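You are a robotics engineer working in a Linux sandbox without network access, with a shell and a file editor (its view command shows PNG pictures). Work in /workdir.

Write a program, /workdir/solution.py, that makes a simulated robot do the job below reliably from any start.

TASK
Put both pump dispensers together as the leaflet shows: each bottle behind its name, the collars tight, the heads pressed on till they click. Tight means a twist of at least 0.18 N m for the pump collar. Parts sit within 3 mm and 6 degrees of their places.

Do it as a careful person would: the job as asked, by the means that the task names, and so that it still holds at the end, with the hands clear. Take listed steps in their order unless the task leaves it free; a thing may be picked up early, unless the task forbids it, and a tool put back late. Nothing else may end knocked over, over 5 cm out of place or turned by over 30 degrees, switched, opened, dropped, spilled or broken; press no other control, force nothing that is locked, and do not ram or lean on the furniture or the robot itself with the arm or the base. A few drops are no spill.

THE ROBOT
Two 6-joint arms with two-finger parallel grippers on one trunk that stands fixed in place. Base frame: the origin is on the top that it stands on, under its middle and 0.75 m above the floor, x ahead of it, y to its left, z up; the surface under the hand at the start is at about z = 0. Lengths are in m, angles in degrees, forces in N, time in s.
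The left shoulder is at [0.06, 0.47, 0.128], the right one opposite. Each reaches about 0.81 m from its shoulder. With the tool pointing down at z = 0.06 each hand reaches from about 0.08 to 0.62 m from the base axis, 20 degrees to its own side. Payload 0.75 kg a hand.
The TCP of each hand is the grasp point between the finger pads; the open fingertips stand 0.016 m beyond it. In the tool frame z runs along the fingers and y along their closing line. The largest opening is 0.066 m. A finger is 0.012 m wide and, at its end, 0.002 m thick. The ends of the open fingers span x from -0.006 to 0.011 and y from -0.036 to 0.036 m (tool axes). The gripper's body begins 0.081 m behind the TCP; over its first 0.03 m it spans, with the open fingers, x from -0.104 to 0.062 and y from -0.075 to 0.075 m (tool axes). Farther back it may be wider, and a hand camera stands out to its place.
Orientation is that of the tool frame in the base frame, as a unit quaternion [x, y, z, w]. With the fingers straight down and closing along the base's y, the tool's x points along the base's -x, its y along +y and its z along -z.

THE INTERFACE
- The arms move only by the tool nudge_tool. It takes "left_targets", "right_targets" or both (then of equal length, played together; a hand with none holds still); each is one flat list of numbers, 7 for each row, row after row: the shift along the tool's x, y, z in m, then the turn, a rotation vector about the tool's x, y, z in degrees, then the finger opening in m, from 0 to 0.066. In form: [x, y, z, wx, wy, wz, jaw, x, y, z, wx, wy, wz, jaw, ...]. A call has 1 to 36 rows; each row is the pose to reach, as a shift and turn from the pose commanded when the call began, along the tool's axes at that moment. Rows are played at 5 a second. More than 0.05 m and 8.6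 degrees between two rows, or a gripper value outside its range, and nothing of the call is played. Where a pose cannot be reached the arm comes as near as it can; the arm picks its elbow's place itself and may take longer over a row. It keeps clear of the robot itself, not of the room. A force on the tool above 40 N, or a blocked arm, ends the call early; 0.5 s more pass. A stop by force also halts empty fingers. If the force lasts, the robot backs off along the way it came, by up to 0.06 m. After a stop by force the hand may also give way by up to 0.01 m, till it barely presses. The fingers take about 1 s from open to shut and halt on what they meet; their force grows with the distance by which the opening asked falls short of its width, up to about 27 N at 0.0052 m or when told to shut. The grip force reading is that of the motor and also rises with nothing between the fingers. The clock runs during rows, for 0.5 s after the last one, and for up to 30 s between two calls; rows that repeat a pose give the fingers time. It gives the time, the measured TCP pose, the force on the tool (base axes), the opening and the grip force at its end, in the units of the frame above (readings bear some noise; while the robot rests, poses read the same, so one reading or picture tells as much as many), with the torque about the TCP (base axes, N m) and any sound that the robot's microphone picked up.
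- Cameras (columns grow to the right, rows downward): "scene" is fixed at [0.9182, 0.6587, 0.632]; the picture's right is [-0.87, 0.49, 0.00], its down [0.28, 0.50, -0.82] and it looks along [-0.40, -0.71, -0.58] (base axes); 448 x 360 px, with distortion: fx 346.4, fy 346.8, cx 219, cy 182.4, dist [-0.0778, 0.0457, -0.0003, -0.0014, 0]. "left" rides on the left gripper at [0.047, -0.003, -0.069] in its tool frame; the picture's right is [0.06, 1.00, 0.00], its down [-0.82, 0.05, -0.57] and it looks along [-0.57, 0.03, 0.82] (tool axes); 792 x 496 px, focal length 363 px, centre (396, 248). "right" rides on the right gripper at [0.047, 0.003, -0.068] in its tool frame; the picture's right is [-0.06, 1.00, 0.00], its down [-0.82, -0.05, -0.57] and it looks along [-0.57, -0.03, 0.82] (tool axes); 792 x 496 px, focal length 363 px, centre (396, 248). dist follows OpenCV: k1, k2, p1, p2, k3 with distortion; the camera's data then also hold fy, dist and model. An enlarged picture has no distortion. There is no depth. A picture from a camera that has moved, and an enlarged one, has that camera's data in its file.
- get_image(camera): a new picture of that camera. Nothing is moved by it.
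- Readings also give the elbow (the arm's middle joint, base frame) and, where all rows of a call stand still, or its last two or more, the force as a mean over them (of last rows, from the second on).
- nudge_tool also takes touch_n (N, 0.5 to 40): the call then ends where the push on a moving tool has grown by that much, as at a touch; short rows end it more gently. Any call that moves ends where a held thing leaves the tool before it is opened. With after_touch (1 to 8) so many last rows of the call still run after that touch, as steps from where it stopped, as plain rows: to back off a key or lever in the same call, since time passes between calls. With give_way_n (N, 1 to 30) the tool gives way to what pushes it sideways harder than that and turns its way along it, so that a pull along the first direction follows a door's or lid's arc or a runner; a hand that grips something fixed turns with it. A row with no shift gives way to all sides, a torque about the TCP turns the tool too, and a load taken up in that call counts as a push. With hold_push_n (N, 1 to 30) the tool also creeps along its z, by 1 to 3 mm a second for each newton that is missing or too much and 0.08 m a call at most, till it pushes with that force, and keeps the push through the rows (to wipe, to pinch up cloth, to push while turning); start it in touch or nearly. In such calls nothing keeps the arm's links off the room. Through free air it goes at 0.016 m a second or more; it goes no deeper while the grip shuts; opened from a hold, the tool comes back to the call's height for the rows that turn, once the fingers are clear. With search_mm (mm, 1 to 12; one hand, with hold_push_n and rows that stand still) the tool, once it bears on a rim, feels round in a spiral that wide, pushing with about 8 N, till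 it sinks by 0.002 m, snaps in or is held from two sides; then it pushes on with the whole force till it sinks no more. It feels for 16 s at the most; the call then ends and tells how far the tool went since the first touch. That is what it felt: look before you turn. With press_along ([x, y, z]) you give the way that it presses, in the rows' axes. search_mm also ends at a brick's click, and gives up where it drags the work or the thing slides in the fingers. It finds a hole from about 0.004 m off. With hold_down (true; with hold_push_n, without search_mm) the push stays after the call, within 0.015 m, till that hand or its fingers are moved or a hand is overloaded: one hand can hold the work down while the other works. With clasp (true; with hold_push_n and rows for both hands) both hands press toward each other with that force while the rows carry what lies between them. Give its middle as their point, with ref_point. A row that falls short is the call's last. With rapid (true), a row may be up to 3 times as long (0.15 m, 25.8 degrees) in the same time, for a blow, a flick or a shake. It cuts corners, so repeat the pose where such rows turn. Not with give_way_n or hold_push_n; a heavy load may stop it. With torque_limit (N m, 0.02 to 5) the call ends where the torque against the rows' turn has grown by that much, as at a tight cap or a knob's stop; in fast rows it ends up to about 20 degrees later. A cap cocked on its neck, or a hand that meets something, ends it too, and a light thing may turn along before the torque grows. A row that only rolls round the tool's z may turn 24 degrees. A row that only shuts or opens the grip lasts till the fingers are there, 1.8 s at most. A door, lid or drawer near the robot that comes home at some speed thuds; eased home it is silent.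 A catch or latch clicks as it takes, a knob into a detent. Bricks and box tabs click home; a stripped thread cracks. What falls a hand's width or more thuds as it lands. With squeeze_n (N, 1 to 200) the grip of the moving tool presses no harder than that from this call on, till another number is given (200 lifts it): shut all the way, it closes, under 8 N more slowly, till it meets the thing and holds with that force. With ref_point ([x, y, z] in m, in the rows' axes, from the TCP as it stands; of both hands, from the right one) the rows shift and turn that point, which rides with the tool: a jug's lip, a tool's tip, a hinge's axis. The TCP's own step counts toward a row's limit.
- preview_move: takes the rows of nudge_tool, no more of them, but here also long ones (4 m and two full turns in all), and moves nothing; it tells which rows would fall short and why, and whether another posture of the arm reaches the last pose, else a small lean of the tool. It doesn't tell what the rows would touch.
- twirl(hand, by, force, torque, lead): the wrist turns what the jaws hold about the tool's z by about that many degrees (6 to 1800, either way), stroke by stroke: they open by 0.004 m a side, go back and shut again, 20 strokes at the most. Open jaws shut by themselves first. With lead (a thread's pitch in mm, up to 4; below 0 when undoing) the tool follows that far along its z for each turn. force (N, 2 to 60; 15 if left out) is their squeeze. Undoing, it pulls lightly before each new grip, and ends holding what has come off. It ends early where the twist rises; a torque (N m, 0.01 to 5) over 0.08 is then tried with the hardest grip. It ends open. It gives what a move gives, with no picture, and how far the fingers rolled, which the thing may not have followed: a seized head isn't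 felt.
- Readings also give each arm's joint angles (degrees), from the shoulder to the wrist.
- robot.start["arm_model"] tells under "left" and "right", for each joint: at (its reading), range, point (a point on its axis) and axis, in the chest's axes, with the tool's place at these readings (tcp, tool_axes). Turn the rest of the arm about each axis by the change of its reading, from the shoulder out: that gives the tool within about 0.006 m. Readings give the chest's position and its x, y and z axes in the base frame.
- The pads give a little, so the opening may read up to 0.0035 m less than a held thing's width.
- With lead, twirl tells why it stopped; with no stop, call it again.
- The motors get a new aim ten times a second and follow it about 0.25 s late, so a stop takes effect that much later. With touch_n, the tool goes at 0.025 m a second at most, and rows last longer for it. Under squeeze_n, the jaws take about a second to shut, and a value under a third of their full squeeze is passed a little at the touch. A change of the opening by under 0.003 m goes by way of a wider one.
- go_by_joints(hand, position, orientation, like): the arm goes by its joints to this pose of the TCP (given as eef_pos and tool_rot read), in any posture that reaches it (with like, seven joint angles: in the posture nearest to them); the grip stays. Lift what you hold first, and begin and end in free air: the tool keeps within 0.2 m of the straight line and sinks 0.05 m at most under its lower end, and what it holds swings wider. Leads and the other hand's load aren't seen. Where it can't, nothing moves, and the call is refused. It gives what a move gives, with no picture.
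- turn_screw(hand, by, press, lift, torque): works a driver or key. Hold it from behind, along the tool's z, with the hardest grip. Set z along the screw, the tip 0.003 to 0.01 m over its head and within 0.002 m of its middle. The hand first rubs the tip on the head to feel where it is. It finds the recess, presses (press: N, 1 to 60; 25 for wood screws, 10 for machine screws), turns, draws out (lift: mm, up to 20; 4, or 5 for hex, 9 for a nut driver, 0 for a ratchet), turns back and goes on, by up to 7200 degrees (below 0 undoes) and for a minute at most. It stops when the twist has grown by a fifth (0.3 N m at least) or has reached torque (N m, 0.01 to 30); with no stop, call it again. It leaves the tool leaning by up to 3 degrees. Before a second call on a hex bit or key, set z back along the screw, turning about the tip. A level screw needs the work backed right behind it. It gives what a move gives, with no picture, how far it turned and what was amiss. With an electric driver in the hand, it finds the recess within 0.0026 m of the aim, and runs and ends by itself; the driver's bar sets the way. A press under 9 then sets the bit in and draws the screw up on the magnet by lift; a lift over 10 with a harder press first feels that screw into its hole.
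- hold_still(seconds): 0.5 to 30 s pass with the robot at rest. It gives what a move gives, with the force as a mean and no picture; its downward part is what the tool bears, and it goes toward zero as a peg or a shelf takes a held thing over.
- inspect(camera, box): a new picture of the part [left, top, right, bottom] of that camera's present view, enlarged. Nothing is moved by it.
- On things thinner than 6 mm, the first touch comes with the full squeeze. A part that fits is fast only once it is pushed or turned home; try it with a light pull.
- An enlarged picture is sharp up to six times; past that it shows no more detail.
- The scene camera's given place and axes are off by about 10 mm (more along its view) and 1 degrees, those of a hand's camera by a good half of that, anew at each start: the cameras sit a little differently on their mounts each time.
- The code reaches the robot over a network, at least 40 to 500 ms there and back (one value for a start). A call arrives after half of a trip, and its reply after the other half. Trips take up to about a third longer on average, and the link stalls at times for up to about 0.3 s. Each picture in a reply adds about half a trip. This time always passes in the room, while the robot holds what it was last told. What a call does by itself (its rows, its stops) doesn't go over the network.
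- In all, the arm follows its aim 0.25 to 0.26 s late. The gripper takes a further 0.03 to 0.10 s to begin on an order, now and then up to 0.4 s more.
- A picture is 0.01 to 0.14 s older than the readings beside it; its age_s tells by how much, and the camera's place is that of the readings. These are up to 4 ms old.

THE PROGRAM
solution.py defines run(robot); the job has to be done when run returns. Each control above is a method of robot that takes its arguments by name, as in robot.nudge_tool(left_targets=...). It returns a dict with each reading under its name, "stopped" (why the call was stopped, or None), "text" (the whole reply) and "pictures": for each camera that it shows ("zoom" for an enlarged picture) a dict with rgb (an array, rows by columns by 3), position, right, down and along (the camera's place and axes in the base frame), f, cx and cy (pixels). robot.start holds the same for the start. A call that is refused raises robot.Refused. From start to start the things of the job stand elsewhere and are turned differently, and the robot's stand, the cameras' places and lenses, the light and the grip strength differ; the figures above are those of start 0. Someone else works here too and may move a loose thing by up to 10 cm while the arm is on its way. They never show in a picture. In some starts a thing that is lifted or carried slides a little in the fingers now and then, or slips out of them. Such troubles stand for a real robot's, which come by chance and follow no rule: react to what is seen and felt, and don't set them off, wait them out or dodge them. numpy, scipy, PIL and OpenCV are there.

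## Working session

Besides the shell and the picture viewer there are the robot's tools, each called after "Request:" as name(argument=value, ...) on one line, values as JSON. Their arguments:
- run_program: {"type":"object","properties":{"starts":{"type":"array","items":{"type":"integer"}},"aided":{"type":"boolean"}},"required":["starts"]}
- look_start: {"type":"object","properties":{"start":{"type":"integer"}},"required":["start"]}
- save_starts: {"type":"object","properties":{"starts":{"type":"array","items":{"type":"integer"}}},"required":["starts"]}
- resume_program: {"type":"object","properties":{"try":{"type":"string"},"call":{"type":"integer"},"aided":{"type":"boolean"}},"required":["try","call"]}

Start 0 reads:
clock: 0.0
left_eef_pos: [0.3632, 0.2056, 0.2179]
left_tool_rot: [0.002, 1.0, 0.007, -0.008]
left_ft_force: [0.3, 0.5, -0.2]
left_wrist_torque: [0.02, -0.03, 0.03]
left_finger_gap: 0.066
left_gripper_force: 0.1
left_joint angles: [41.0, 9.1, 0.0, 80.3, 0.0, 91.7, 40.7]
left_elbow: [0.1399, 0.4, 0.4151]
right_eef_pos: [0.3366, -0.1021, 0.2167]
right_tool_rot: [-0.004, 1.0, -0.01, -0.006]
right_ft_force: [-0.3, 0.2, -0.4]
right_wrist_torque: [0.0, -0.02, 0.02]
right_finger_gap: 0.066
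right_gripper_force: 0.1
right_joint angles: [53.1, 21.8, 0.0, 62.1, 0.0, 97.4, 52.6]
right_elbow: [0.1599, -0.3368, 0.3851]
chest position: [0.0, -0.0, 0.1279]
chest axes: [[1.0, -0.0002, 0.0], [0.0002, 1.0, 0.0], [0.0, 0.0, 1.0]]
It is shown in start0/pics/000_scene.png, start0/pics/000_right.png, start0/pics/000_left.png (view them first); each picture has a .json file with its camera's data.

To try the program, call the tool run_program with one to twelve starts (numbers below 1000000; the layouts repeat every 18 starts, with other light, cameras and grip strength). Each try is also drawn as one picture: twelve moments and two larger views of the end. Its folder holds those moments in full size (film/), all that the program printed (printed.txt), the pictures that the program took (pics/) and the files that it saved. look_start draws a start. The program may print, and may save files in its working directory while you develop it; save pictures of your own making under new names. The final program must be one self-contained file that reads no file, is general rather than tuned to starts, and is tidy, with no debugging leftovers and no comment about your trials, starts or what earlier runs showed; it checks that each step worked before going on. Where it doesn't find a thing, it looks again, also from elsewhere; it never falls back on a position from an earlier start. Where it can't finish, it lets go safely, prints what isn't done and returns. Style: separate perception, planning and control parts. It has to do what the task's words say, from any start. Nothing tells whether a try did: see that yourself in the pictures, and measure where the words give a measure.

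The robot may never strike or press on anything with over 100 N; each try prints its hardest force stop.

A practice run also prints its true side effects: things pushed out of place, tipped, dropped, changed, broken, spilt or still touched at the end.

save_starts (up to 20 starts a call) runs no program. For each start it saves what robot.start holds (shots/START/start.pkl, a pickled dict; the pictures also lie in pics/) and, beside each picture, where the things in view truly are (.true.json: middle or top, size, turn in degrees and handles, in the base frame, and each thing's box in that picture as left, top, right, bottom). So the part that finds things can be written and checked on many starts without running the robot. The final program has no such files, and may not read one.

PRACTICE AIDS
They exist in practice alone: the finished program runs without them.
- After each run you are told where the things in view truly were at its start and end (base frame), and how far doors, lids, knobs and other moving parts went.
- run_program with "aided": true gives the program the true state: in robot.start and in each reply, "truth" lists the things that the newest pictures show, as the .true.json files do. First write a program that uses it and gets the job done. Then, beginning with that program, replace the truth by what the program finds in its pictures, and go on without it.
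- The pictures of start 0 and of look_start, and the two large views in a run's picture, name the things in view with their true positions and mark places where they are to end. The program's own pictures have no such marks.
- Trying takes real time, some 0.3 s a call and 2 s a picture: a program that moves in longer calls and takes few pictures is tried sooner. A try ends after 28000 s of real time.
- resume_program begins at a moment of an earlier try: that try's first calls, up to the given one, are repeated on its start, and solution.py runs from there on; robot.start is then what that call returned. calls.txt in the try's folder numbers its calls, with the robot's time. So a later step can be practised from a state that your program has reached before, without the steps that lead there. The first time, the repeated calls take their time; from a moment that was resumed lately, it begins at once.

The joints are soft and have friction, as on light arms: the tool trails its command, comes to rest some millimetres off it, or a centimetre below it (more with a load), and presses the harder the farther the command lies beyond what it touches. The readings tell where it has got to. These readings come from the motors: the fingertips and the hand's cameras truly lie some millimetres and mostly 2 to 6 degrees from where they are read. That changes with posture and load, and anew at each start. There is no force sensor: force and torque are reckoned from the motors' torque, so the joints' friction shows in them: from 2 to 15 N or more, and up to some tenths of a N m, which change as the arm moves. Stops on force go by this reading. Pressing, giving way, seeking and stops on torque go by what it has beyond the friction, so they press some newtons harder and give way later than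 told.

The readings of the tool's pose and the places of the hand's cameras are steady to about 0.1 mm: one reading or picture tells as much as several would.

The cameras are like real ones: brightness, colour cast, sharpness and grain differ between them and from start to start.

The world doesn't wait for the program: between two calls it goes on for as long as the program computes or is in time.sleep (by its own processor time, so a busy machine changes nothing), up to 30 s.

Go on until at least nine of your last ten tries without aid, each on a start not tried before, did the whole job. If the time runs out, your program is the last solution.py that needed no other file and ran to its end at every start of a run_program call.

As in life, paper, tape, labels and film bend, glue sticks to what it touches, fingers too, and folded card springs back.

```bash
cd /workdir; ls -laR . | head -50; cat start0/pics/*.json; nproc; free -g
```

```text
.:
total 16
drwxr-xr-x  4 agent agent 4096 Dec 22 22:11 .
drwxr-xr-x 22 root  root  4096 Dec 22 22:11 ..
drwxr-xr-x  2 agent agent 4096 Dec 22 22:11 pics
drwxr-xr-x  3 agent agent 4096 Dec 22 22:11 start0

./pics:
total 8
drwxr-xr-x 2 agent agent 4096 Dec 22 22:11 .
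drwxr-xr-x 4 agent agent 4096 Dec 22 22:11 ..

./start0:
total 12
drwxr-xr-x 3 agent agent 4096 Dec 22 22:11 .
drwxr-xr-x 4 agent agent 4096 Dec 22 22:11 ..
drwxr-xr-x 2 agent agent 4096 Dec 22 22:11 pics

./start0/pics:
total 1332
drwxr-xr-x 2 agent agent   4096 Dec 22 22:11 .
drwxr-xr-x 3 agent agent   4096 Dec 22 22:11 ..
-rw-r--r-- 1 agent agent    198 Jan  1  1970 000_left.json
-rw-r--r-- 1 agent agent 490184 Jan  1  1970 000_left.png
-rw-r--r-- 1 agent agent    200 Jan  1  1970 000_right.json
-rw-r--r-- 1 agent agent 606631 Jan  1  1970 000_right.png
-rw-r--r-- 1 agent agent    273 Jan  1  1970 000_scene.json
-rw-r--r-- 1 agent agent 241493 Jan  1  1970 000_scene.png
{"position": [0.3175, 0.2027, 0.2875], "right": [-0.0552, 0.9984, 0.0143], "down": [0.8259, 0.0375, 0.5626], "along": [0.5611, 0.0429, -0.8266], "f": 363.1, "cx": 396.0, "cy": 248.0, "age_s": 0.121}{"position": [0.2905, -0.0986, 0.2858], "right": [0.0527, 0.9984, -0.0193], "down": [0.8246, -0.0326, 0.5648], "along": [0.5633, -0.0458, -0.825], "f": 363.1, "cx": 396.0, "cy": 248.0, "age_s": 0.131}{"position": [0.9182, 0.6587, 0.632], "right": [-0.8691, 0.4947, 0.0], "down": [0.2846, 0.5, -0.818], "along": [-0.4046, -0.7109, -0.5753], "f": 346.4, "cx": 219.0, "cy": 182.4, "fy": 346.8, "dist": [-0.0778, 0.0457, -0.0003, -0.0014, 0], "model": "radial", "age_s": 0.119}2
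               total        used        free      shared  buff/cache   available
Mem:               3           0           3           0           0           3
Swap:              0           0           0
```

View /workdir/start0/pics/000_scene.png

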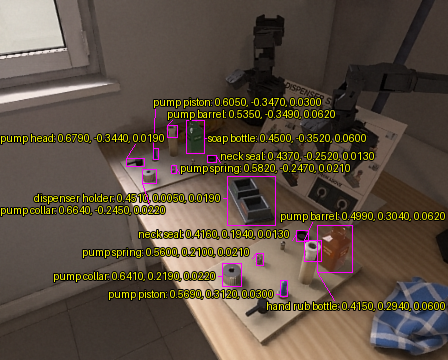

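View /workdir/start0/pics/000_right.png

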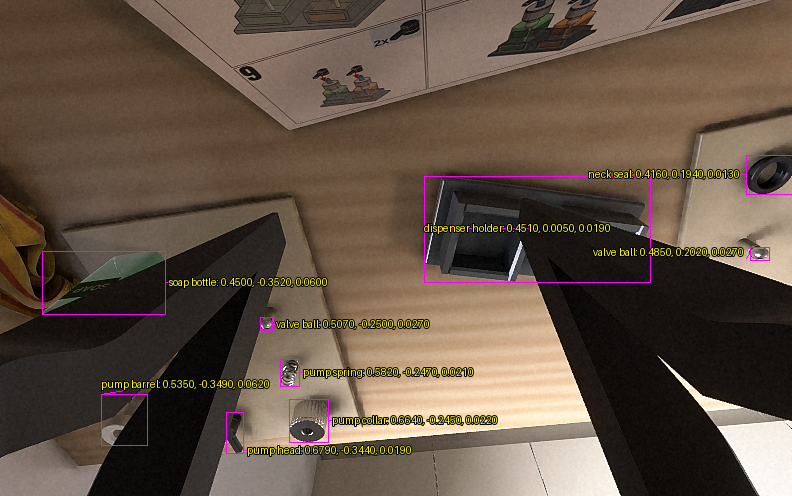

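View /workdir/start0/pics/000_left.png

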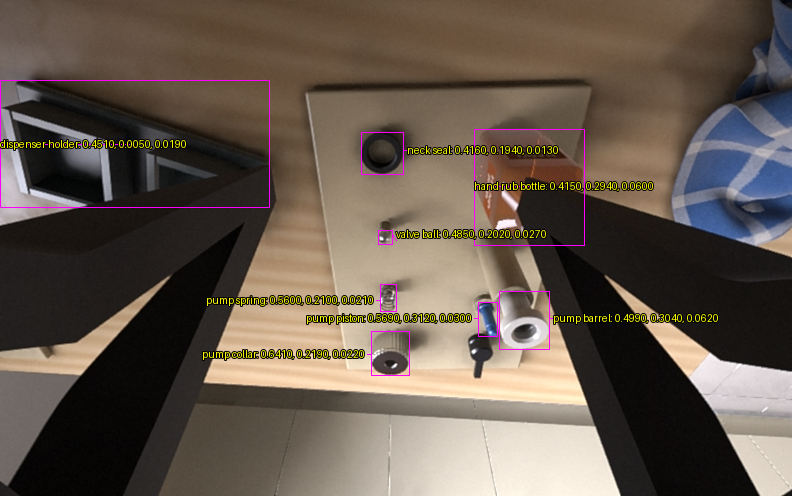

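Request:
save_starts(starts=[0,1,2,3,4,5,6,7,8,9,10,11,12,13,14,15,16,17])

```text
shots/0: start.pkl, pics/000_scene.true.json, pics/000_right.true.json, pics/000_left.true.json
shots/1: start.pkl, pics/000_scene.true.json, pics/000_right.true.json, pics/000_left.true.json
shots/2: start.pkl, pics/000_scene.true.json, pics/000_right.true.json, pics/000_left.true.json
shots/3: start.pkl, pics/000_scene.true.json, pics/000_right.true.json, pics/000_left.true.json
shots/4: start.pkl, pics/000_scene.true.json, pics/000_right.true.json, pics/000_left.true.json
shots/5: start.pkl, pics/000_scene.true.json, pics/000_right.true.json, pics/000_left.true.json
shots/6: start.pkl, pics/000_scene.true.json, pics/000_right.true.json, pics/000_left.true.json
shots/7: start.pkl, pics/000_scene.true.json, pics/000_right.true.json, pics/000_left.true.json
shots/8: start.pkl, pics/000_scene.true.json, pics/000_right.true.json, pics/000_left.true.json
shots/9: start.pkl, pics/000_scene.true.json, pics/000_right.true.json, pics/000_left.true.json
shots/10: start.pkl, pics/000_scene.true.json, pics/000_right.true.json, pics/000_left.true.json
shots/11: start.pkl, pics/000_scene.true.json, pics/000_right.true.json, pics/000_left.true.json
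shots/12: start.pkl, pics/000_scene.true.json, pics/000_right.true.json, pics/000_left.true.json
shots/13: start.pkl, pics/000_scene.true.json, pics/000_right.true.json, pics/000_left.true.json
shots/14: start.pkl, pics/000_scene.true.json, pics/000_right.true.json, pics/000_left.true.json
shots/15: start.pkl, pics/000_scene.true.json, pics/000_right.true.json, pics/000_left.true.json
shots/16: start.pkl, pics/000_scene.true.json, pics/000_right.true.json, pics/000_left.true.json
shots/17: start.pkl, pics/000_scene.true.json, pics/000_right.true.json, pics/000_left.true.json
```

```bash
cd /workdir; ls -R shots | head -30; cat shots/0/pics/*.true.json; python3 -c "
import pickle
d=pickle.load(open('shots/0/start.pkl','rb'))
for k,v in d.items():
    if k!='pictures': print(k,v)
for k,v in d['pictures'].items(): print(k,{a:(b.shape if a=='rgb' else b) for a,b in v.items()})
"; python3 -V; pip list 2>/dev/null
```

```text
shots:
0
1
10
11
12
13
14
15
16
17
2
3
4
5
6
7
8
9

shots/0:
pics
start.pkl

shots/0/pics:
000_left.json
000_left.png
000_left.true.json
000_right.json
000_right.png
{"time_s": 0.0, "things": [{"name": "dispenser holder", "centre": [0.451, 0.005, 0.019], "size": [0.18, 0.085, 0.038], "yaw": 75.0, "tilt": 0, "foot_top_z": [0.0, 0.038], "box": [0, 80, 269, 207]}, {"name": "soap bottle", "centre": [0.45, -0.352, 0.06], "size": [0.05, 0.05, 0.104], "yaw": 92.0, "tilt": 0, "foot_top_z": [0.008, 0.112]}, {"name": "neck seal", "centre": [0.437, -0.252, 0.013], "size": [0.032, 0.032, 0.01], "yaw": -88.0, "tilt": 0, "foot_top_z": [0.008, 0.018]}, {"name": "pump barrel", "centre": [0.535, -0.349, 0.062], "size": [0.032, 0.03, 0.107], "yaw": -88.0, "tilt": 0, "foot_top_z": [0.008, 0.115]}, {"name": "valve ball", "centre": [0.507, -0.25, 0.027], "size": [0.012, 0.012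, 0.012], "yaw": -88.0, "tilt": 0, "foot_top_z": [0.021, 0.033]}, {"name": "pump spring", "centre": [0.582, -0.247, 0.021], "size": [0.015, 0.015, 0.025], "yaw": -88.0, "tilt": 0, "foot_top_z": [0.008, 0.033]}, {"name": "pump piston", "centre": [0.605, -0.347, 0.03], "size": [0.015, 0.015, 0.044], "yaw": -88.0, "tilt": 0, "foot_top_z": [0.008, 0.052]}, {"name": "hand rub bottle", "centre": [0.415, 0.294, 0.06], "size": [0.05, 0.05, 0.104], "yaw": 96.0, "tilt": 0, "foot_top_z": [0.008, 0.112], "box": [474, 129, 584, 245]}, {"name": "neck seal", "centre": [0.416, 0.194, 0.013], "size": [0.032, 0.032, 0.01], "yaw": -84.0, "tilt": 0, "foot_top_z": [0.008, 0.018], "box": [361, 132, 403, 174]}, {"name": "pump barrel", "centre": [0.499, 0.304, 0.062], "size": [0.032, 0.03, 0.107], "yaw": -84.0, "tilt": 0, "foot_top_z": [0.008, 0.115], "box": [499, 291, 549, 349]}, {"name": "valve ball", "centre": [0.485, 0.202, 0.027], "size": [0.012, 0.012, 0.012], "yaw": -84.0, "tilt": 0, "foot_top_z": [0.021, 0.033], "box": [378, 230, 392, 244]}, {"name": "pump spring", "centre": [0.56, 0.21, 0.021], "size": [0.015, 0.015, 0.025], "yaw": -84.0, "tilt": 0, "foot_top_z": [0.008, 0.033], "box": [380, 284, 396, 311]}, {"name": "pump piston", "centre": [0.569, 0.312, 0.03], "size": [0.015, 0.015, 0.044], "yaw": -84.0, "tilt": 0, "foot_top_z": [0.008, 0.052], "box": [478, 302, 497, 336]}, {"name": "pump collar", "centre": [0.664, -0.245, 0.022], "size": [0.041, 0.041, 0.028], "yaw": -88.0, "tilt": 0, "foot_top_z": [0.008, 0.036]}, {"name": "pump head", "centre": [0.679, -0.344, 0.019], "size": [0.025, 0.056, 0.022], "yaw": 92.0, "tilt": 0, "foot_top_z": [0.008, 0.03]}, {"name": "pump collar", "centre": [0.641, 0.219, 0.022], "size": [0.041, 0.041, 0.028], "yaw": -84.0, "tilt": 0, "foot_top_z": [0.008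, 0.036], "box": [371, 331, 409, 375]}]}{"time_s": 0.0, "things": [{"name": "dispenser holder", "centre": [0.451, 0.005, 0.019], "size": [0.18, 0.085, 0.038], "yaw": 75.0, "tilt": 0, "foot_top_z": [0.0, 0.038], "box": [424, 176, 650, 282]}, {"name": "soap bottle", "centre": [0.45, -0.352, 0.06], "size": [0.05, 0.05, 0.104], "yaw": 92.0, "tilt": 0, "foot_top_z": [0.008, 0.112], "box": [42, 251, 165, 314]}, {"name": "neck seal", "centre": [0.437, -0.252, 0.013], "size": [0.032, 0.032, 0.01], "yaw": -88.0, "tilt": 0, "foot_top_z": [0.008, 0.018]}, {"name": "pump barrel", "centre": [0.535, -0.349, 0.062], "size": [0.032, 0.03, 0.107], "yaw": -88.0, "tilt": 0, "foot_top_z": [0.008, 0.115], "box": [101, 394, 147, 445]}, {"name": "valve ball", "centre": [0.507, -0.25, 0.027], "size": [0.012, 0.012, 0.012], "yaw": -88.0, "tilt": 0, "foot_top_z": [0.021, 0.033], "box": [260, 317, 272, 330]}, {"name": "pump spring", "centre": [0.582, -0.247, 0.021], "size": [0.015, 0.015, 0.025], "yaw": -88.0, "tilt": 0, "foot_top_z": [0.008, 0.033], "box": [280, 359, 299, 386]}, {"name": "pump piston", "centre": [0.605, -0.347, 0.03], "size": [0.015, 0.015, 0.044], "yaw": -88.0, "tilt": 0, "foot_top_z": [0.008, 0.052]}, {"name": "hand rub bottle", "centre": [0.415, 0.294, 0.06], "size": [0.05, 0.05, 0.104], "yaw": 96.0, "tilt": 0, "foot_top_z": [0.008, 0.112]}, {"name": "neck seal", "centre": [0.416, 0.194, 0.013], "size": [0.032, 0.032, 0.01], "yaw": -84.0, "tilt": 0, "foot_top_z": [0.008, 0.018], "box": [746, 155, 792, 194]}, {"name": "pump barrel", "centre": [0.499, 0.304, 0.062], "size": [0.032, 0.03, 0.107], "yaw": -84.0, "tilt": 0, "foot_top_z": [0.008, 0.115]}, {"name": "valve ball", "centre": [0.485, 0.202, 0.027], "size": [0.012, 0.012, 0.012], "yaw": -84.0, "tilt": 0, "foot_top_z": [0.021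, 0.033], "box": [750, 247, 769, 260]}, {"name": "pump spring", "centre": [0.56, 0.21, 0.021], "size": [0.015, 0.015, 0.025], "yaw": -84.0, "tilt": 0, "foot_top_z": [0.008, 0.033]}, {"name": "pump piston", "centre": [0.569, 0.312, 0.03], "size": [0.015, 0.015, 0.044], "yaw": -84.0, "tilt": 0, "foot_top_z": [0.008, 0.052]}, {"name": "pump collar", "centre": [0.664, -0.245, 0.022], "size": [0.041, 0.041, 0.028], "yaw": -88.0, "tilt": 0, "foot_top_z": [0.008, 0.036], "box": [289, 399, 328, 442]}, {"name": "pump head", "centre": [0.679, -0.344, 0.019], "size": [0.025, 0.056, 0.022], "yaw": 92.0, "tilt": 0, "foot_top_z": [0.008, 0.03], "box": [226, 412, 243, 453]}, {"name": "pump collar", "centre": [0.641, 0.219, 0.022], "size": [0.041, 0.041, 0.028], "yaw": -84.0, "tilt": 0, "foot_top_z": [0.008, 0.036]}]}{"time_s": 0.0, "things": [{"name": "dispenser holder", "centre": [0.451, 0.005, 0.019], "size": [0.18, 0.085, 0.038], "yaw": 75.0, "tilt": 0, "foot_top_z": [0.0, 0.038], "box": [227, 176, 275, 225]}, {"name": "soap bottle", "centre": [0.45, -0.352, 0.06], "size": [0.05, 0.05, 0.104], "yaw": 92.0, "tilt": 0, "foot_top_z": [0.008, 0.112], "box": [186, 120, 204, 153]}, {"name": "neck seal", "centre": [0.437, -0.252, 0.013], "size": [0.032, 0.032, 0.01], "yaw": -88.0, "tilt": 0, "foot_top_z": [0.008, 0.018], "box": [207, 155, 216, 162]}, {"name": "pump barrel", "centre": [0.535, -0.349, 0.062], "size": [0.032, 0.03, 0.107], "yaw": -88.0, "tilt": 0, "foot_top_z": [0.008, 0.115], "box": [167, 125, 177, 137]}, {"name": "valve ball", "centre": [0.507, -0.25, 0.027], "size": [0.012, 0.012, 0.012], "yaw": -88.0, "tilt": 0, "foot_top_z": [0.021, 0.033]}, {"name": "pump spring", "centre": [0.582, -0.247, 0.021], "size": [0.015, 0.015, 0.025], "yaw": -88.0, "tilt": 0, "foot_top_z": [0.008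, 0.033], "box": [171, 165, 176, 173]}, {"name": "pump piston", "centre": [0.605, -0.347, 0.03], "size": [0.015, 0.015, 0.044], "yaw": -88.0, "tilt": 0, "foot_top_z": [0.008, 0.052], "box": [153, 148, 158, 159]}, {"name": "hand rub bottle", "centre": [0.415, 0.294, 0.06], "size": [0.05, 0.05, 0.104], "yaw": 96.0, "tilt": 0, "foot_top_z": [0.008, 0.112], "box": [317, 225, 352, 272]}, {"name": "neck seal", "centre": [0.416, 0.194, 0.013], "size": [0.032, 0.032, 0.01], "yaw": -84.0, "tilt": 0, "foot_top_z": [0.008, 0.018], "box": [296, 230, 308, 241]}, {"name": "pump barrel", "centre": [0.499, 0.304, 0.062], "size": [0.032, 0.03, 0.107], "yaw": -84.0, "tilt": 0, "foot_top_z": [0.008, 0.115], "box": [304, 240, 321, 261]}, {"name": "valve ball", "centre": [0.485, 0.202, 0.027], "size": [0.012, 0.012, 0.012], "yaw": -84.0, "tilt": 0, "foot_top_z": [0.021, 0.033]}, {"name": "pump spring", "centre": [0.56, 0.21, 0.021], "size": [0.015, 0.015, 0.025], "yaw": -84.0, "tilt": 0, "foot_top_z": [0.008, 0.033], "box": [256, 253, 263, 265]}, {"name": "pump piston", "centre": [0.569, 0.312, 0.03], "size": [0.015, 0.015, 0.044], "yaw": -84.0, "tilt": 0, "foot_top_z": [0.008, 0.052], "box": [280, 280, 287, 296]}, {"name": "pump collar", "centre": [0.664, -0.245, 0.022], "size": [0.041, 0.041, 0.028], "yaw": -88.0, "tilt": 0, "foot_top_z": [0.008, 0.036], "box": [142, 169, 156, 183]}, {"name": "pump head", "centre": [0.679, -0.344, 0.019], "size": [0.025, 0.056, 0.022], "yaw": 92.0, "tilt": 0, "foot_top_z": [0.008, 0.03], "box": [126, 158, 144, 166]}, {"name": "pump collar", "centre": [0.641, 0.219, 0.022], "size": [0.041, 0.041, 0.028], "yaw": -84.0, "tilt": 0, "foot_top_z": [0.008, 0.036], "box": [222, 263, 241, 286]}]}stopped None
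text clock: 0.0
left_eef_pos: [0.3632, 0.2056, 0.2179]
left_tool_rot: [0.002, 1.0, 0.007, -0.008]
left_ft_force: [0.3, 0.5, -0.2]
left_wrist_torque: [0.02, -0.03, 0.03]
left_finger_gap: 0.066
left_gripper_force: 0.1
left_joint angles: [41.0, 9.1, 0.0, 80.3, 0.0, 91.7, 40.7]
left_elbow: [0.1399, 0.4, 0.4151]
right_eef_pos: [0.3366, -0.1021, 0.2167]
right_tool_rot: [-0.004, 1.0, -0.01, -0.006]
right_ft_force: [-0.3, 0.2, -0.4]
right_wrist_torque: [0.0, -0.02, 0.02]
right_finger_gap: 0.066
right_gripper_force: 0.1
right_joint angles: [53.1, 21.8, 0.0, 62.1, 0.0, 97.4, 52.6]
right_elbow: [0.1599, -0.3368, 0.3851]
chest position: [0.0, -0.0, 0.1279]
chest axes: [[1.0, -0.0002, 0.0], [0.0002, 1.0, 0.0], [0.0, 0.0, 1.0]]
clock 0.0
left_eef_pos [0.3632, 0.2056, 0.2179]
left_tool_rot [0.002, 1.0, 0.007, -0.008]
left_ft_force [0.3, 0.5, -0.2]
left_wrist_torque [0.02, -0.03, 0.03]
left_finger_gap 0.066
left_gripper_force 0.1
left_joint angles [41.0, 9.1, 0.0, 80.3, 0.0, 91.7, 40.7]
left_elbow [0.1399, 0.4, 0.4151]
right_eef_pos [0.3366, -0.1021, 0.2167]
right_tool_rot [-0.004, 1.0, -0.01, -0.006]
right_ft_force [-0.3, 0.2, -0.4]
right_wrist_torque [0.0, -0.02, 0.02]
right_finger_gap 0.066
right_gripper_force 0.1
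right_joint angles [53.1, 21.8, 0.0, 62.1, 0.0, 97.4, 52.6]
right_elbow [0.1599, -0.3368, 0.3851]
chest position [0.0, -0.0, 0.1279]
chest axes [[1.0, -0.0002, 0.0], [0.0002, 1.0, 0.0], [0.0, 0.0, 1.0]]
arm_model {'left': {'at': [41.03, 9.14, 0.0, 80.33, 0.05, 91.73, 40.75], 'range': [[-175.0, 175.0], [-104.0, 70.0], [0.0, 0.0], [2.0, 178.0], [-175.0, 175.0], [-105.0, 126.0], [-175.0, 175.0]], 'point': [[0.06, 0.47, -0.048], [0.06, 0.47, 0.0], [0.06, 0.47, 0.0], [0.1403, 0.4001, 0.2868], [0.2912, 0.2688, 0.2886], [0.3666, 0.2032, 0.2895], [0.3649, 0.2046, 0.1848]], 'axis': [[0.0, 0.0, -1.0], [0.6564, 0.7544, 0.0], [0.0, 0.0, 0.0], [0.6564, 0.7544, 0.0], [-0.7543, 0.6564, -0.0092], [0.6565, 0.7544, -0.0009], [0.0164, -0.0132, 0.9998]], 'slides': [False, False, False, False, False, False, False], 'tcp': [0.3634, 0.2058, 0.0898], 'tool_axes': [[-0.9999, 0.004, 0.0157], [0.0042, 0.9999, 0.0131], [-0.0156, 0.0132, -0.9998]]}, 'right': {'at': [53.08, 21.79, 0.0, 62.11, -0.03, 97.45, 52.59], 'range': [[-175.0, 175.0], [-104.0, 70.0], [0.0, 0.0], [2.0, 178.0], [-175.0, 175.0], [-105.0, 126.0], [-175.0, 175.0]], 'point': [[0.06, -0.47, -0.048], [0.06, -0.47, 0.0], [0.06, -0.47, 0.0], [0.1601, -0.3368, 0.2565], [0.2796, -0.1778, 0.2778], [0.3393, -0.0983, 0.2884], [0.3379, -0.1003, 0.1837]], 'axis': [[0.0, 0.0, 1.0], [-0.7995, 0.6007, 0.0], [0.0, 0.0, 0.0], [-0.7995, 0.6007, 0.0], [0.5973, 0.7949, 0.1063], [-0.7994, 0.6008, -0.0006], [-0.0137, -0.0191, -0.9997]], 'slides': [False, False, False, False, False, False, False], 'tcp': [0.3367, -0.1021, 0.0887], 'tool_axes': [[-0.9999, -0.0075, 0.013], [-0.0078, 0.9998, -0.019], [-0.0129, -0.0191, -0.9997]]}}
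scene {'position': array([0.9182, 0.6587, 0.632 ]), 'right': array([-0.8691,  0.4947,  0.    ]), 'down': array([ 0.2846,  0.5   , -0.818 ]), 'along': array([-0.4046, -0.7109, -0.5753]), 'f': 346.4, 'cx': 219.0, 'cy': 182.4, 'fy': 346.8, 'dist': array([-0.0778,  0.0457, -0.0003, -0.0014,  0.    ]), 'model': 'radial', 'age_s': 0.119, 'rgb': (360, 448, 3)}
right {'position': array([ 0.2905, -0.0986,  0.2858]), 'right': array([ 0.0527,  0.9984, -0.0193]), 'down': array([ 0.8246, -0.0326,  0.5648]), 'along': array([ 0.5633, -0.0458, -0.825 ]), 'f': 363.1, 'cx': 396.0, 'cy': 248.0, 'age_s': 0.131, 'rgb': (496, 792, 3)}
left {'position': array([0.3175, 0.2027, 0.2875]), 'right': array([-0.0552,  0.9984,  0.0143]), 'down': array([0.8259, 0.0375, 0.5626]), 'along': array([ 0.5611,  0.0429, -0.8266]), 'f': 363.1, 'cx': 396.0, 'cy': 248.0, 'age_s': 0.121, 'rgb': (496, 792, 3)}
Python 3.13.15
```

```bash
cd /workdir; python3 -c "
import numpy, scipy, cv2, PIL; print(numpy.__version__, scipy.__version__, cv2.__version__, PIL.__version__)
"; for m in torch sklearn matplotlib numba jax mujoco skimage; do python3 -c "import $m; print('$m')" 2>/dev/null; done; which gcc g++ cc clang; python3 - <<'E'
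import pickle,json,numpy as np,cv2
ims=[]
for s in range(18):
    d=pickle.load(open(f'shots/{s}/start.pkl','rb'))
    ims.append(d['pictures']['scene']['rgb'])
    t=json.load(open(f'shots/{s}/pics/000_scene.true.json'))
    print(s, d['pictures']['scene']['position'], d['left_eef_pos'], d['right_eef_pos'], d['chest position'], d['pictures']['scene']['rgb'].shape, d['pictures']['left']['f'], d['pictures']['left']['rgb'].shape)
    for th in t['things']: print('    ',th['name'],th['centre'],th['size'],th['yaw'],th['tilt'])
for k in range(2):
    g=np.vstack([np.hstack(ims[k*9+r*3:k*9+r*3+3]) for r in range(3)])
    cv2.imwrite(f'/tmp/sc{k}.png',g[...,::-1])
E
```

```text
2.3.5 1.16.1 4.12.0 12.3.0
mujoco
0 [0.9182 0.6587 0.632 ] [0.3632, 0.2056, 0.2179] [0.3366, -0.1021, 0.2167] [0.0, -0.0, 0.1279] (360, 448, 3) 363.1 (496, 792, 3)
     dispenser holder [0.451, 0.005, 0.019] [0.18, 0.085, 0.038] 75.0 0
     soap bottle [0.45, -0.352, 0.06] [0.05, 0.05, 0.104] 92.0 0
     neck seal [0.437, -0.252, 0.013] [0.032, 0.032, 0.01] -88.0 0
     pump barrel [0.535, -0.349, 0.062] [0.032, 0.03, 0.107] -88.0 0
     valve ball [0.507, -0.25, 0.027] [0.012, 0.012, 0.012] -88.0 0
     pump spring [0.582, -0.247, 0.021] [0.015, 0.015, 0.025] -88.0 0
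     pump piston [0.605, -0.347, 0.03] [0.015, 0.015, 0.044] -88.0 0
     hand rub bottle [0.415, 0.294, 0.06] [0.05, 0.05, 0.104] 96.0 0
     neck seal [0.416, 0.194, 0.013] [0.032, 0.032, 0.01] -84.0 0
     pump barrel [0.499, 0.304, 0.062] [0.032, 0.03, 0.107] -84.0 0
     valve ball [0.485, 0.202, 0.027] [0.012, 0.012, 0.012] -84.0 0
     pump spring [0.56, 0.21, 0.021] [0.015, 0.015, 0.025] -84.0 0
     pump piston [0.569, 0.312, 0.03] [0.015, 0.015, 0.044] -84.0 0
     pump collar [0.664, -0.245, 0.022] [0.041, 0.041, 0.028] -88.0 0
     pump head [0.679, -0.344, 0.019] [0.025, 0.056, 0.022] 92.0 0
     pump collar [0.641, 0.219, 0.022] [0.041, 0.041, 0.028] -84.0 0
1 [ 0.8237 -0.5612  0.8623] [0.2965, 0.745, 0.2579] [0.2815, -0.0596, 0.2692] [-0.0001, 0.0001, 0.1281] (360, 448, 3) 363.1 (496, 792, 3)
     dispenser holder [0.43, 0.028, 0.019] [0.18, 0.085, 0.038] 115.0 0
     soap bottle [0.435, -0.316, 0.06] [0.05, 0.05, 0.104] 86.0 0
     neck seal [0.432, -0.216, 0.013] [0.032, 0.032, 0.01] -94.0 0
     pump barrel [0.52, -0.322, 0.062] [0.032, 0.03, 0.107] -94.0 0
     pump spring [0.577, -0.226, 0.021] [0.015, 0.015, 0.025] -94.0 0
     pump piston [0.59, -0.327, 0.03] [0.015, 0.015, 0.044] -94.0 0
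     hand rub bottle [0.447, 0.366, 0.06] [0.05, 0.05, 0.104] 92.0 0
     neck seal [0.44, 0.266, 0.013] [0.032, 0.032, 0.01] -88.0 0
     pump barrel [0.532, 0.369, 0.062] [0.032, 0.03, 0.107] -88.0 0
     pump piston [0.602, 0.371, 0.03] [0.015, 0.015, 0.044] -88.0 0
     pump collar [0.659, -0.232, 0.022] [0.041, 0.041, 0.028] -94.0 0
     pump head [0.663, -0.332, 0.019] [0.025, 0.056, 0.022] 86.0 0
     pump collar [0.667, 0.273, 0.022] [0.041, 0.041, 0.028] -88.0 0
     pump head [0.676, 0.373, 0.019] [0.025, 0.056, 0.022] 92.0 0
     dispenser leaflet [0.189, -0.069, 0.133] [0.42, 0.193, 0.265] 83.0 0which: no gcc in (/usr/local/sbin:/usr/local/bin:/usr/sbin:/usr/bin:/sbin:/bin)
which: no g++ in (/usr/local/sbin:/usr/local/bin:/usr/sbin:/usr/bin:/sbin:/bin)
which: no cc in (/usr/local/sbin:/usr/local/bin:/usr/sbin:/usr/bin:/sbin:/bin)
which: no clang in (/usr/local/sbin:/usr/local/bin:/usr/sbin:/usr/bin:/sbin:/bin)
Traceback (most recent call last):
  File "<stdin>", line 8, in <module>
KeyError: 'size'
```

```bash
cd /workdir; python3 - <<'E'
import pickle,json,numpy as np,cv2
ims=[]
for s in range(18):
    d=pickle.load(open(f'shots/{s}/start.pkl','rb'))
    ims.append(d['pictures']['scene']['rgb'])
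    t=json.load(open(f'shots/{s}/pics/000_scene.true.json'))
    print(s, d['pictures']['scene']['position'], d['left_eef_pos'], d['right_eef_pos'], d['chest position'], d['pictures']['scene']['f'], d['pictures']['left']['f'])
    for th in t['things']:
        if 'size' not in th: print('   ',th)
        elif any(k in th['name'] for k in('holder','bottle','leaflet')) or not any(k in th['name'] for k in ('pump','seal','ball')): print('    ',th['name'],th['centre'],th['size'],th['yaw'],th['tilt'])
for k in range(2):
    g=np.vstack([np.hstack(ims[k*9+r*3:k*9+r*3+3]) for r in range(3)])
    cv2.imwrite(f'/tmp/sc{k}.png',g[...,::-1])
E
```

```text
0 [0.9182 0.6587 0.632 ] [0.3632, 0.2056, 0.2179] [0.3366, -0.1021, 0.2167] [0.0, -0.0, 0.1279] 346.4 363.1
     dispenser holder [0.451, 0.005, 0.019] [0.18, 0.085, 0.038] 75.0 0
     soap bottle [0.45, -0.352, 0.06] [0.05, 0.05, 0.104] 92.0 0
     hand rub bottle [0.415, 0.294, 0.06] [0.05, 0.05, 0.104] 96.0 0
1 [ 0.8237 -0.5612  0.8623] [0.2965, 0.745, 0.2579] [0.2815, -0.0596, 0.2692] [-0.0001, 0.0001, 0.1281] 318.3 363.1
     dispenser holder [0.43, 0.028, 0.019] [0.18, 0.085, 0.038] 115.0 0
     soap bottle [0.435, -0.316, 0.06] [0.05, 0.05, 0.104] 86.0 0
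     hand rub bottle [0.447, 0.366, 0.06] [0.05, 0.05, 0.104] 92.0 0
     dispenser leaflet [0.189, -0.069, 0.133] [0.42, 0.193, 0.265] 83.0 0
    {'name': 'checked towel', 'centre': [0.346, 0.5, 0.023], 'corners': [[0.497, 0.486, 0.016], [0.452, 0.538, 0.026], [0.277, 0.543, 0.011], [0.275, 0.428, 0.006]], 'top_z': 0.08, 'own_corners': [[0.341, 0.494, 0.001], [0.275, 0.428, 0.006], [0.381, 0.494, 0.03], [0.477, 0.477, 0.001]], 'lies_open': 0.2, 'box': [198, 92, 248, 122]}
2 [ 0.9602 -0.3925  0.977 ] [0.3143, 0.7285, 0.2075] [0.3208, -0.1479, 0.2735] [0.0001, 0.0001, 0.1279] 314.7 363.1
     dispenser holder [0.558, -0.02, 0.019] [0.18, 0.085, 0.038] 123.0 0
     soap bottle [0.453, -0.347, 0.06] [0.05, 0.05, 0.104] 100.0 0
     hand rub bottle [0.442, 0.315, 0.06] [0.05, 0.05, 0.104] 93.0 0
3 [ 1.1047 -0.4659  0.7361] [0.374, 0.1855, 0.2179] [0.2692, -0.1034, 0.266] [0.0001, 0.0, 0.128] 344.1 363.1
     dispenser holder [0.619, -0.003, 0.019] [0.18, 0.085, 0.038] 108.0 0
     soap bottle [0.447, -0.327, 0.06] [0.05, 0.05, 0.104] 88.0 0
     hand rub bottle [0.447, 0.368, 0.06] [0.05, 0.05, 0.104] 89.0 0
4 [0.9836 0.9647 0.8542] [0.3721, 0.189, 0.2174] [0.2793, -0.0674, 0.2425] [-0.0001, -0.0001, 0.1282] 451.2 363.1
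     dispenser holder [0.532, 0.038, 0.019] [0.18, 0.085, 0.038] 88.0 0
     soap bottle [0.439, -0.333, 0.06] [0.05, 0.05, 0.104] 92.0 0
     hand rub bottle [0.422, 0.336, 0.06] [0.05, 0.05, 0.104] 89.0 0
5 [ 1.2727 -0.3346  1.2436] [0.3143, 0.7285, 0.2078] [0.3191, -0.1498, 0.2179] [0.0001, -0.0002, 0.128] 451.2 363.1
     dispenser holder [0.445, -0.021, 0.019] [0.18, 0.085, 0.038] 128.0 0
     soap bottle [0.446, -0.34, 0.06] [0.05, 0.05, 0.104] 91.0 0
     hand rub bottle [0.432, 0.285, 0.06] [0.05, 0.05, 0.104] 105.0 0
6 [0.8856 0.7212 0.6306] [0.3728, 0.1883, 0.2176] [0.2726, -0.0917, 0.2594] [0.0001, -0.0001, 0.1279] 353.6 363.1
     dispenser holder [0.432, 0.022, 0.019] [0.18, 0.085, 0.038] 120.0 0
     soap bottle [0.455, -0.352, 0.06] [0.05, 0.05, 0.104] 91.0 0
     hand rub bottle [0.442, 0.326, 0.06] [0.05, 0.05, 0.104] 89.0 0
7 [ 0.8721 -0.5475  0.8896] [0.2996, 0.7418, 0.262] [0.3429, -0.077, 0.2164] [0.0, 0.0, 0.128] 296.8 363.1
     dispenser holder [0.493, 0.004, 0.019] [0.18, 0.085, 0.038] 77.0 0
     soap bottle [0.442, -0.321, 0.06] [0.05, 0.05, 0.104] 89.0 0
     hand rub bottle [0.465, 0.375, 0.06] [0.05, 0.05, 0.104] 90.0 0
8 [1.2521 0.7798 0.7834] [0.3275, 0.1315, 0.217] [0.3239, -0.1377, 0.2175] [0.0001, -0.0, 0.128] 451.2 363.1
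     dispenser holder [0.502, 0.001, 0.019] [0.18, 0.085, 0.038] 84.0 0
     soap bottle [0.452, -0.32, 0.06] [0.05, 0.05, 0.104] 90.0 0
     hand rub bottle [0.427, 0.304, 0.06] [0.05, 0.05, 0.104] 83.0 0
9 [0.9055 0.8501 1.0003] [0.3049, 0.1801, 0.2903] [0.3247, -0.1362, 0.2175] [-0.0, 0.0, 0.128] 446.7 363.1
     dispenser holder [0.427, -0.011, 0.019] [0.18, 0.085, 0.038] 64.0 0
     soap bottle [0.458, -0.34, 0.06] [0.05, 0.05, 0.104] 94.0 0
     hand rub bottle [0.443, 0.291, 0.06] [0.05, 0.05, 0.104] 99.0 0
10 [1.1909 0.3563 0.6486] [0.32, 0.1489, 0.2172] [0.332, -0.1164, 0.2432] [0.0002, -0.0, 0.128] 343.3 363.1
     dispenser holder [0.506, -0.009, 0.019] [0.18, 0.085, 0.038] 76.0 0
     soap bottle [0.436, -0.311, 0.06] [0.05, 0.05, 0.104] 88.0 0
     hand rub bottle [0.437, 0.296, 0.06] [0.05, 0.05, 0.104] 98.0 0
11 [0.9157 0.4153 0.845 ] [0.3207, 0.1497, 0.275] [0.3307, -0.1202, 0.2171] [-0.0, 0.0, 0.128] 336.4 363.1
     dispenser holder [0.522, -0.065, 0.019] [0.18, 0.085, 0.038] 88.0 0
     soap bottle [0.449, -0.347, 0.06] [0.05, 0.05, 0.104] 90.0 0
     hand rub bottle [0.417, 0.293, 0.06] [0.05, 0.05, 0.104] 90.0 0
12 [1.0342 0.5544 1.0304] [0.312, 0.7313, 0.2074] [0.2751, -0.0852, 0.2729] [-0.0001, -0.0001, 0.1279] 421.2 363.1
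     dispenser holder [0.455, -0.012, 0.019] [0.18, 0.085, 0.038] 111.0 0
     soap bottle [0.443, -0.314, 0.06] [0.05, 0.05, 0.104] 85.0 0
     hand rub bottle [0.425, 0.305, 0.06] [0.05, 0.05, 0.104] 97.0 0
13 [1.0141 0.603  1.0375] [0.32, 0.7232, 0.2068] [0.329, -0.1251, 0.2172] [0.0001, -0.0001, 0.128] 420.4 363.1
     dispenser holder [0.593, -0.055, 0.019] [0.18, 0.085, 0.038] 106.0 0
     soap bottle [0.452, -0.353, 0.06] [0.05, 0.05, 0.104] 92.0 0
     hand rub bottle [0.411, 0.328, 0.06] [0.05, 0.05, 0.104] 92.0 0
14 [1.1052 0.4728 0.719 ] [0.3743, 0.184, 0.2172] [0.3288, -0.1258, 0.2169] [0.0001, 0.0001, 0.128] 353.0 363.1
     dispenser holder [0.619, -0.062, 0.019] [0.18, 0.085, 0.038] 80.0 0
     soap bottle [0.443, -0.334, 0.06] [0.05, 0.05, 0.104] 87.0 0
     hand rub bottle [0.444, 0.357, 0.06] [0.05, 0.05, 0.104] 80.0 0
15 [ 1.1174 -0.519   0.64  ] [0.3242, 0.1402, 0.2543] [0.338, -0.0954, 0.2169] [0.0, 0.0001, 0.1281] 353.5 363.1
     dispenser holder [0.614, -0.045, 0.019] [0.18, 0.085, 0.038] 96.0 0
     soap bottle [0.452, -0.338, 0.06] [0.05, 0.05, 0.104] 88.0 0
     hand rub bottle [0.425, 0.28, 0.06] [0.05, 0.05, 0.104] 108.0 0
16 [ 0.7626 -0.5195  0.9391] [0.3139, 0.7289, 0.2072] [0.3322, -0.1143, 0.2171] [-0.0001, -0.0001, 0.1281] 324.9 363.1
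     dispenser holder [0.547, 0.015, 0.019] [0.18, 0.085, 0.038] 90.0 0
     soap bottle [0.453, -0.344, 0.06] [0.05, 0.05, 0.104] 92.0 0
     hand rub bottle [0.43, 0.301, 0.06] [0.05, 0.05, 0.104] 93.0 0
     dispenser leaflet [0.226, -0.106, 0.133] [0.42, 0.193, 0.265] 85.0 0
17 [ 1.094  -0.4826  0.7677] [0.3133, 0.7309, 0.2464] [0.3378, -0.0973, 0.217] [-0.0, 0.0001, 0.1278] 342.8 363.1
     dispenser holder [0.535, -0.008, 0.019] [0.18, 0.085, 0.038] 92.0 0
     soap bottle [0.462, -0.327, 0.06] [0.05, 0.05, 0.104] 92.0 0
     hand rub bottle [0.416, 0.314, 0.06] [0.05, 0.05, 0.104] 91.0 0
```

View /tmp/sc0.png

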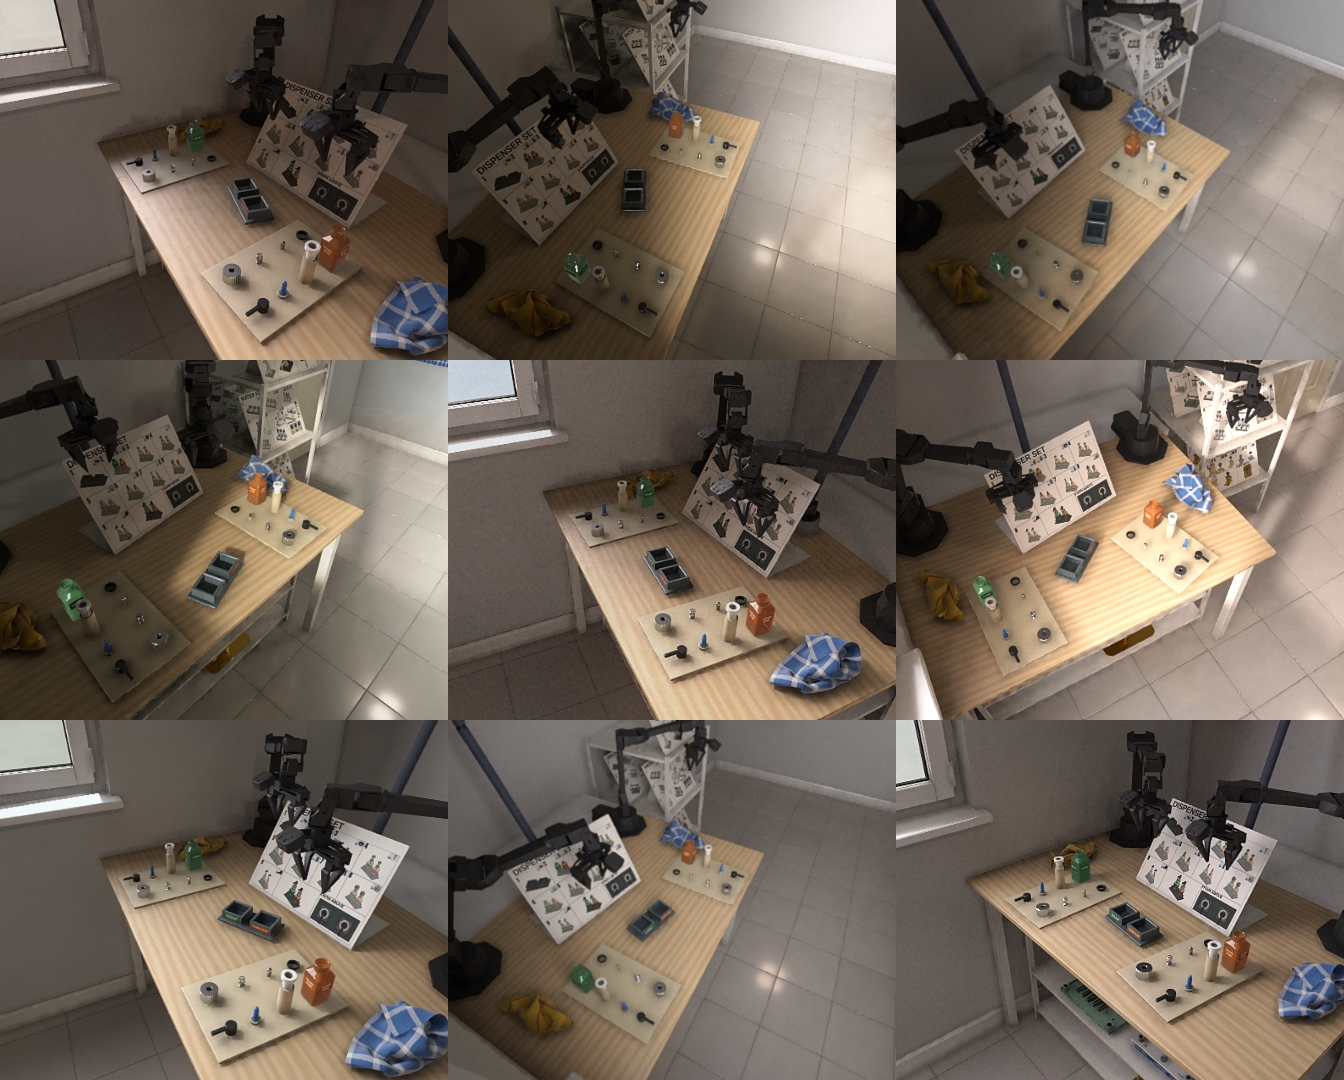

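View /tmp/sc1.png

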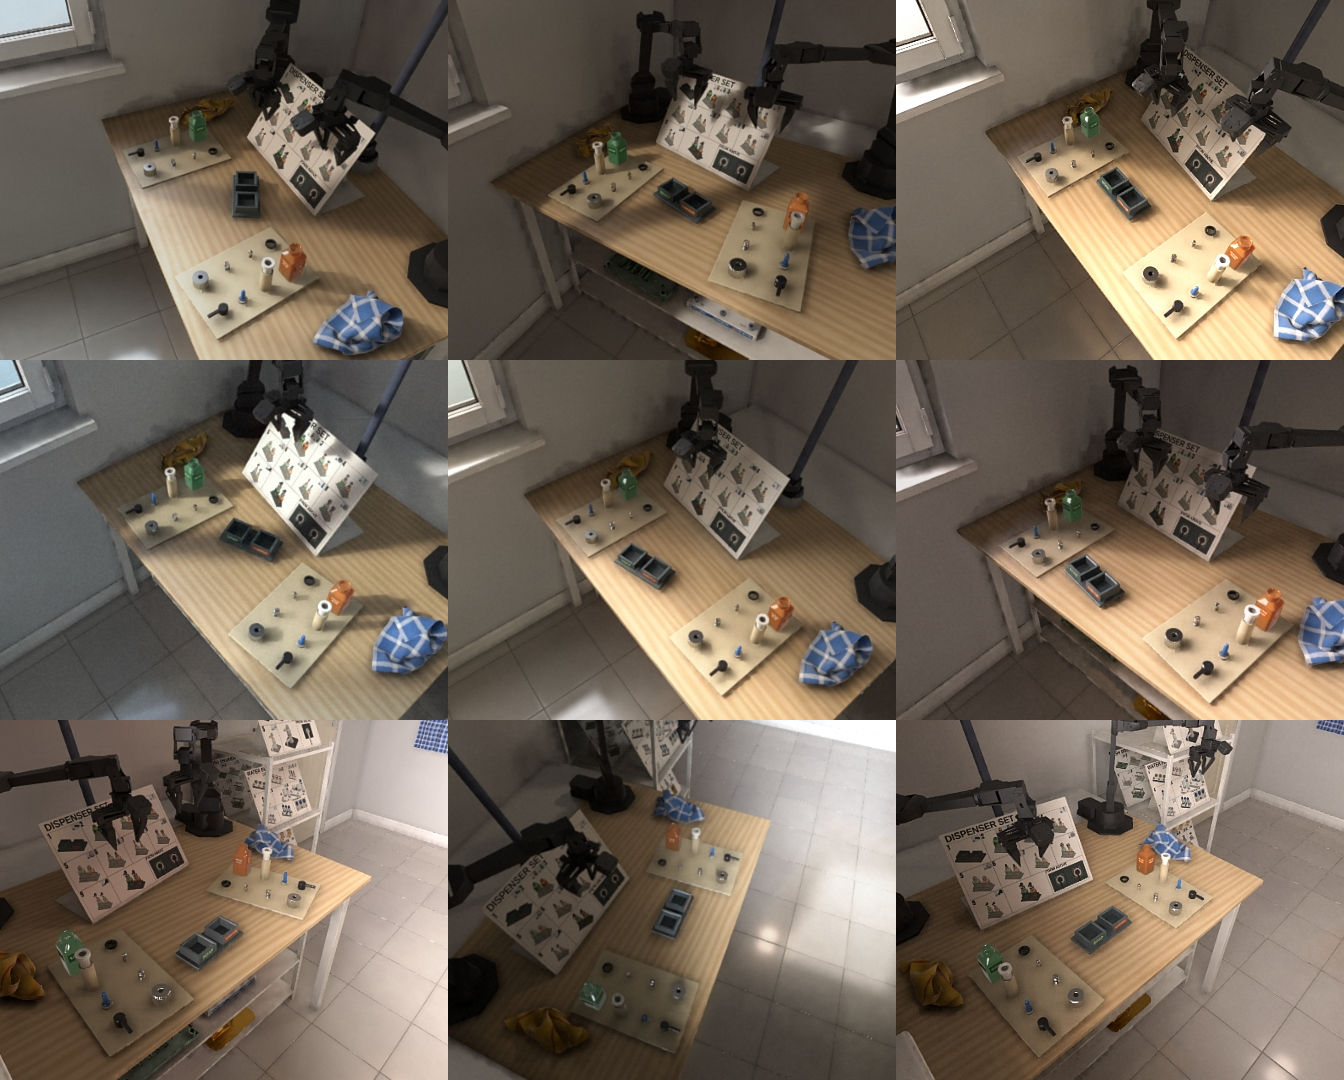

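```bash
cd /workdir; cat > solution.py <<'E'
import numpy as np, cv2
from scipy.spatial.transform import Rotation as R
def run(robot):
    print(robot.start.get('truth'))
    r=robot.go_by_joints(hand='right',position=[0.36,-0.55,0.3],orientation=[0,1,0,0])
    print(r['text'])
    print(r.keys())
    r=robot.go_by_joints(hand='left',position=[0.3,0.6,0.3],orientation=[0,1,0,0])
    r=robot.get_image(camera='scene')
    print(r['text'], r.keys())
    for b in ([205,65,345,195],[215,70,290,130],[270,80,345,140],[205,105,280,165],[255,115,330,175],[255,140,330,200],[200,170,275,230],[260,190,335,250],[310,185,385,245],[260,235,335,295],[305,245,380,305]):
        r=robot.inspect(camera='scene',box=b)
        z=r['pictures']['zoom']
        print(r['text'],{k:(v.shape if k=='rgb' else v) for k,v in z.items()})
E
```

```text
(no output)
```

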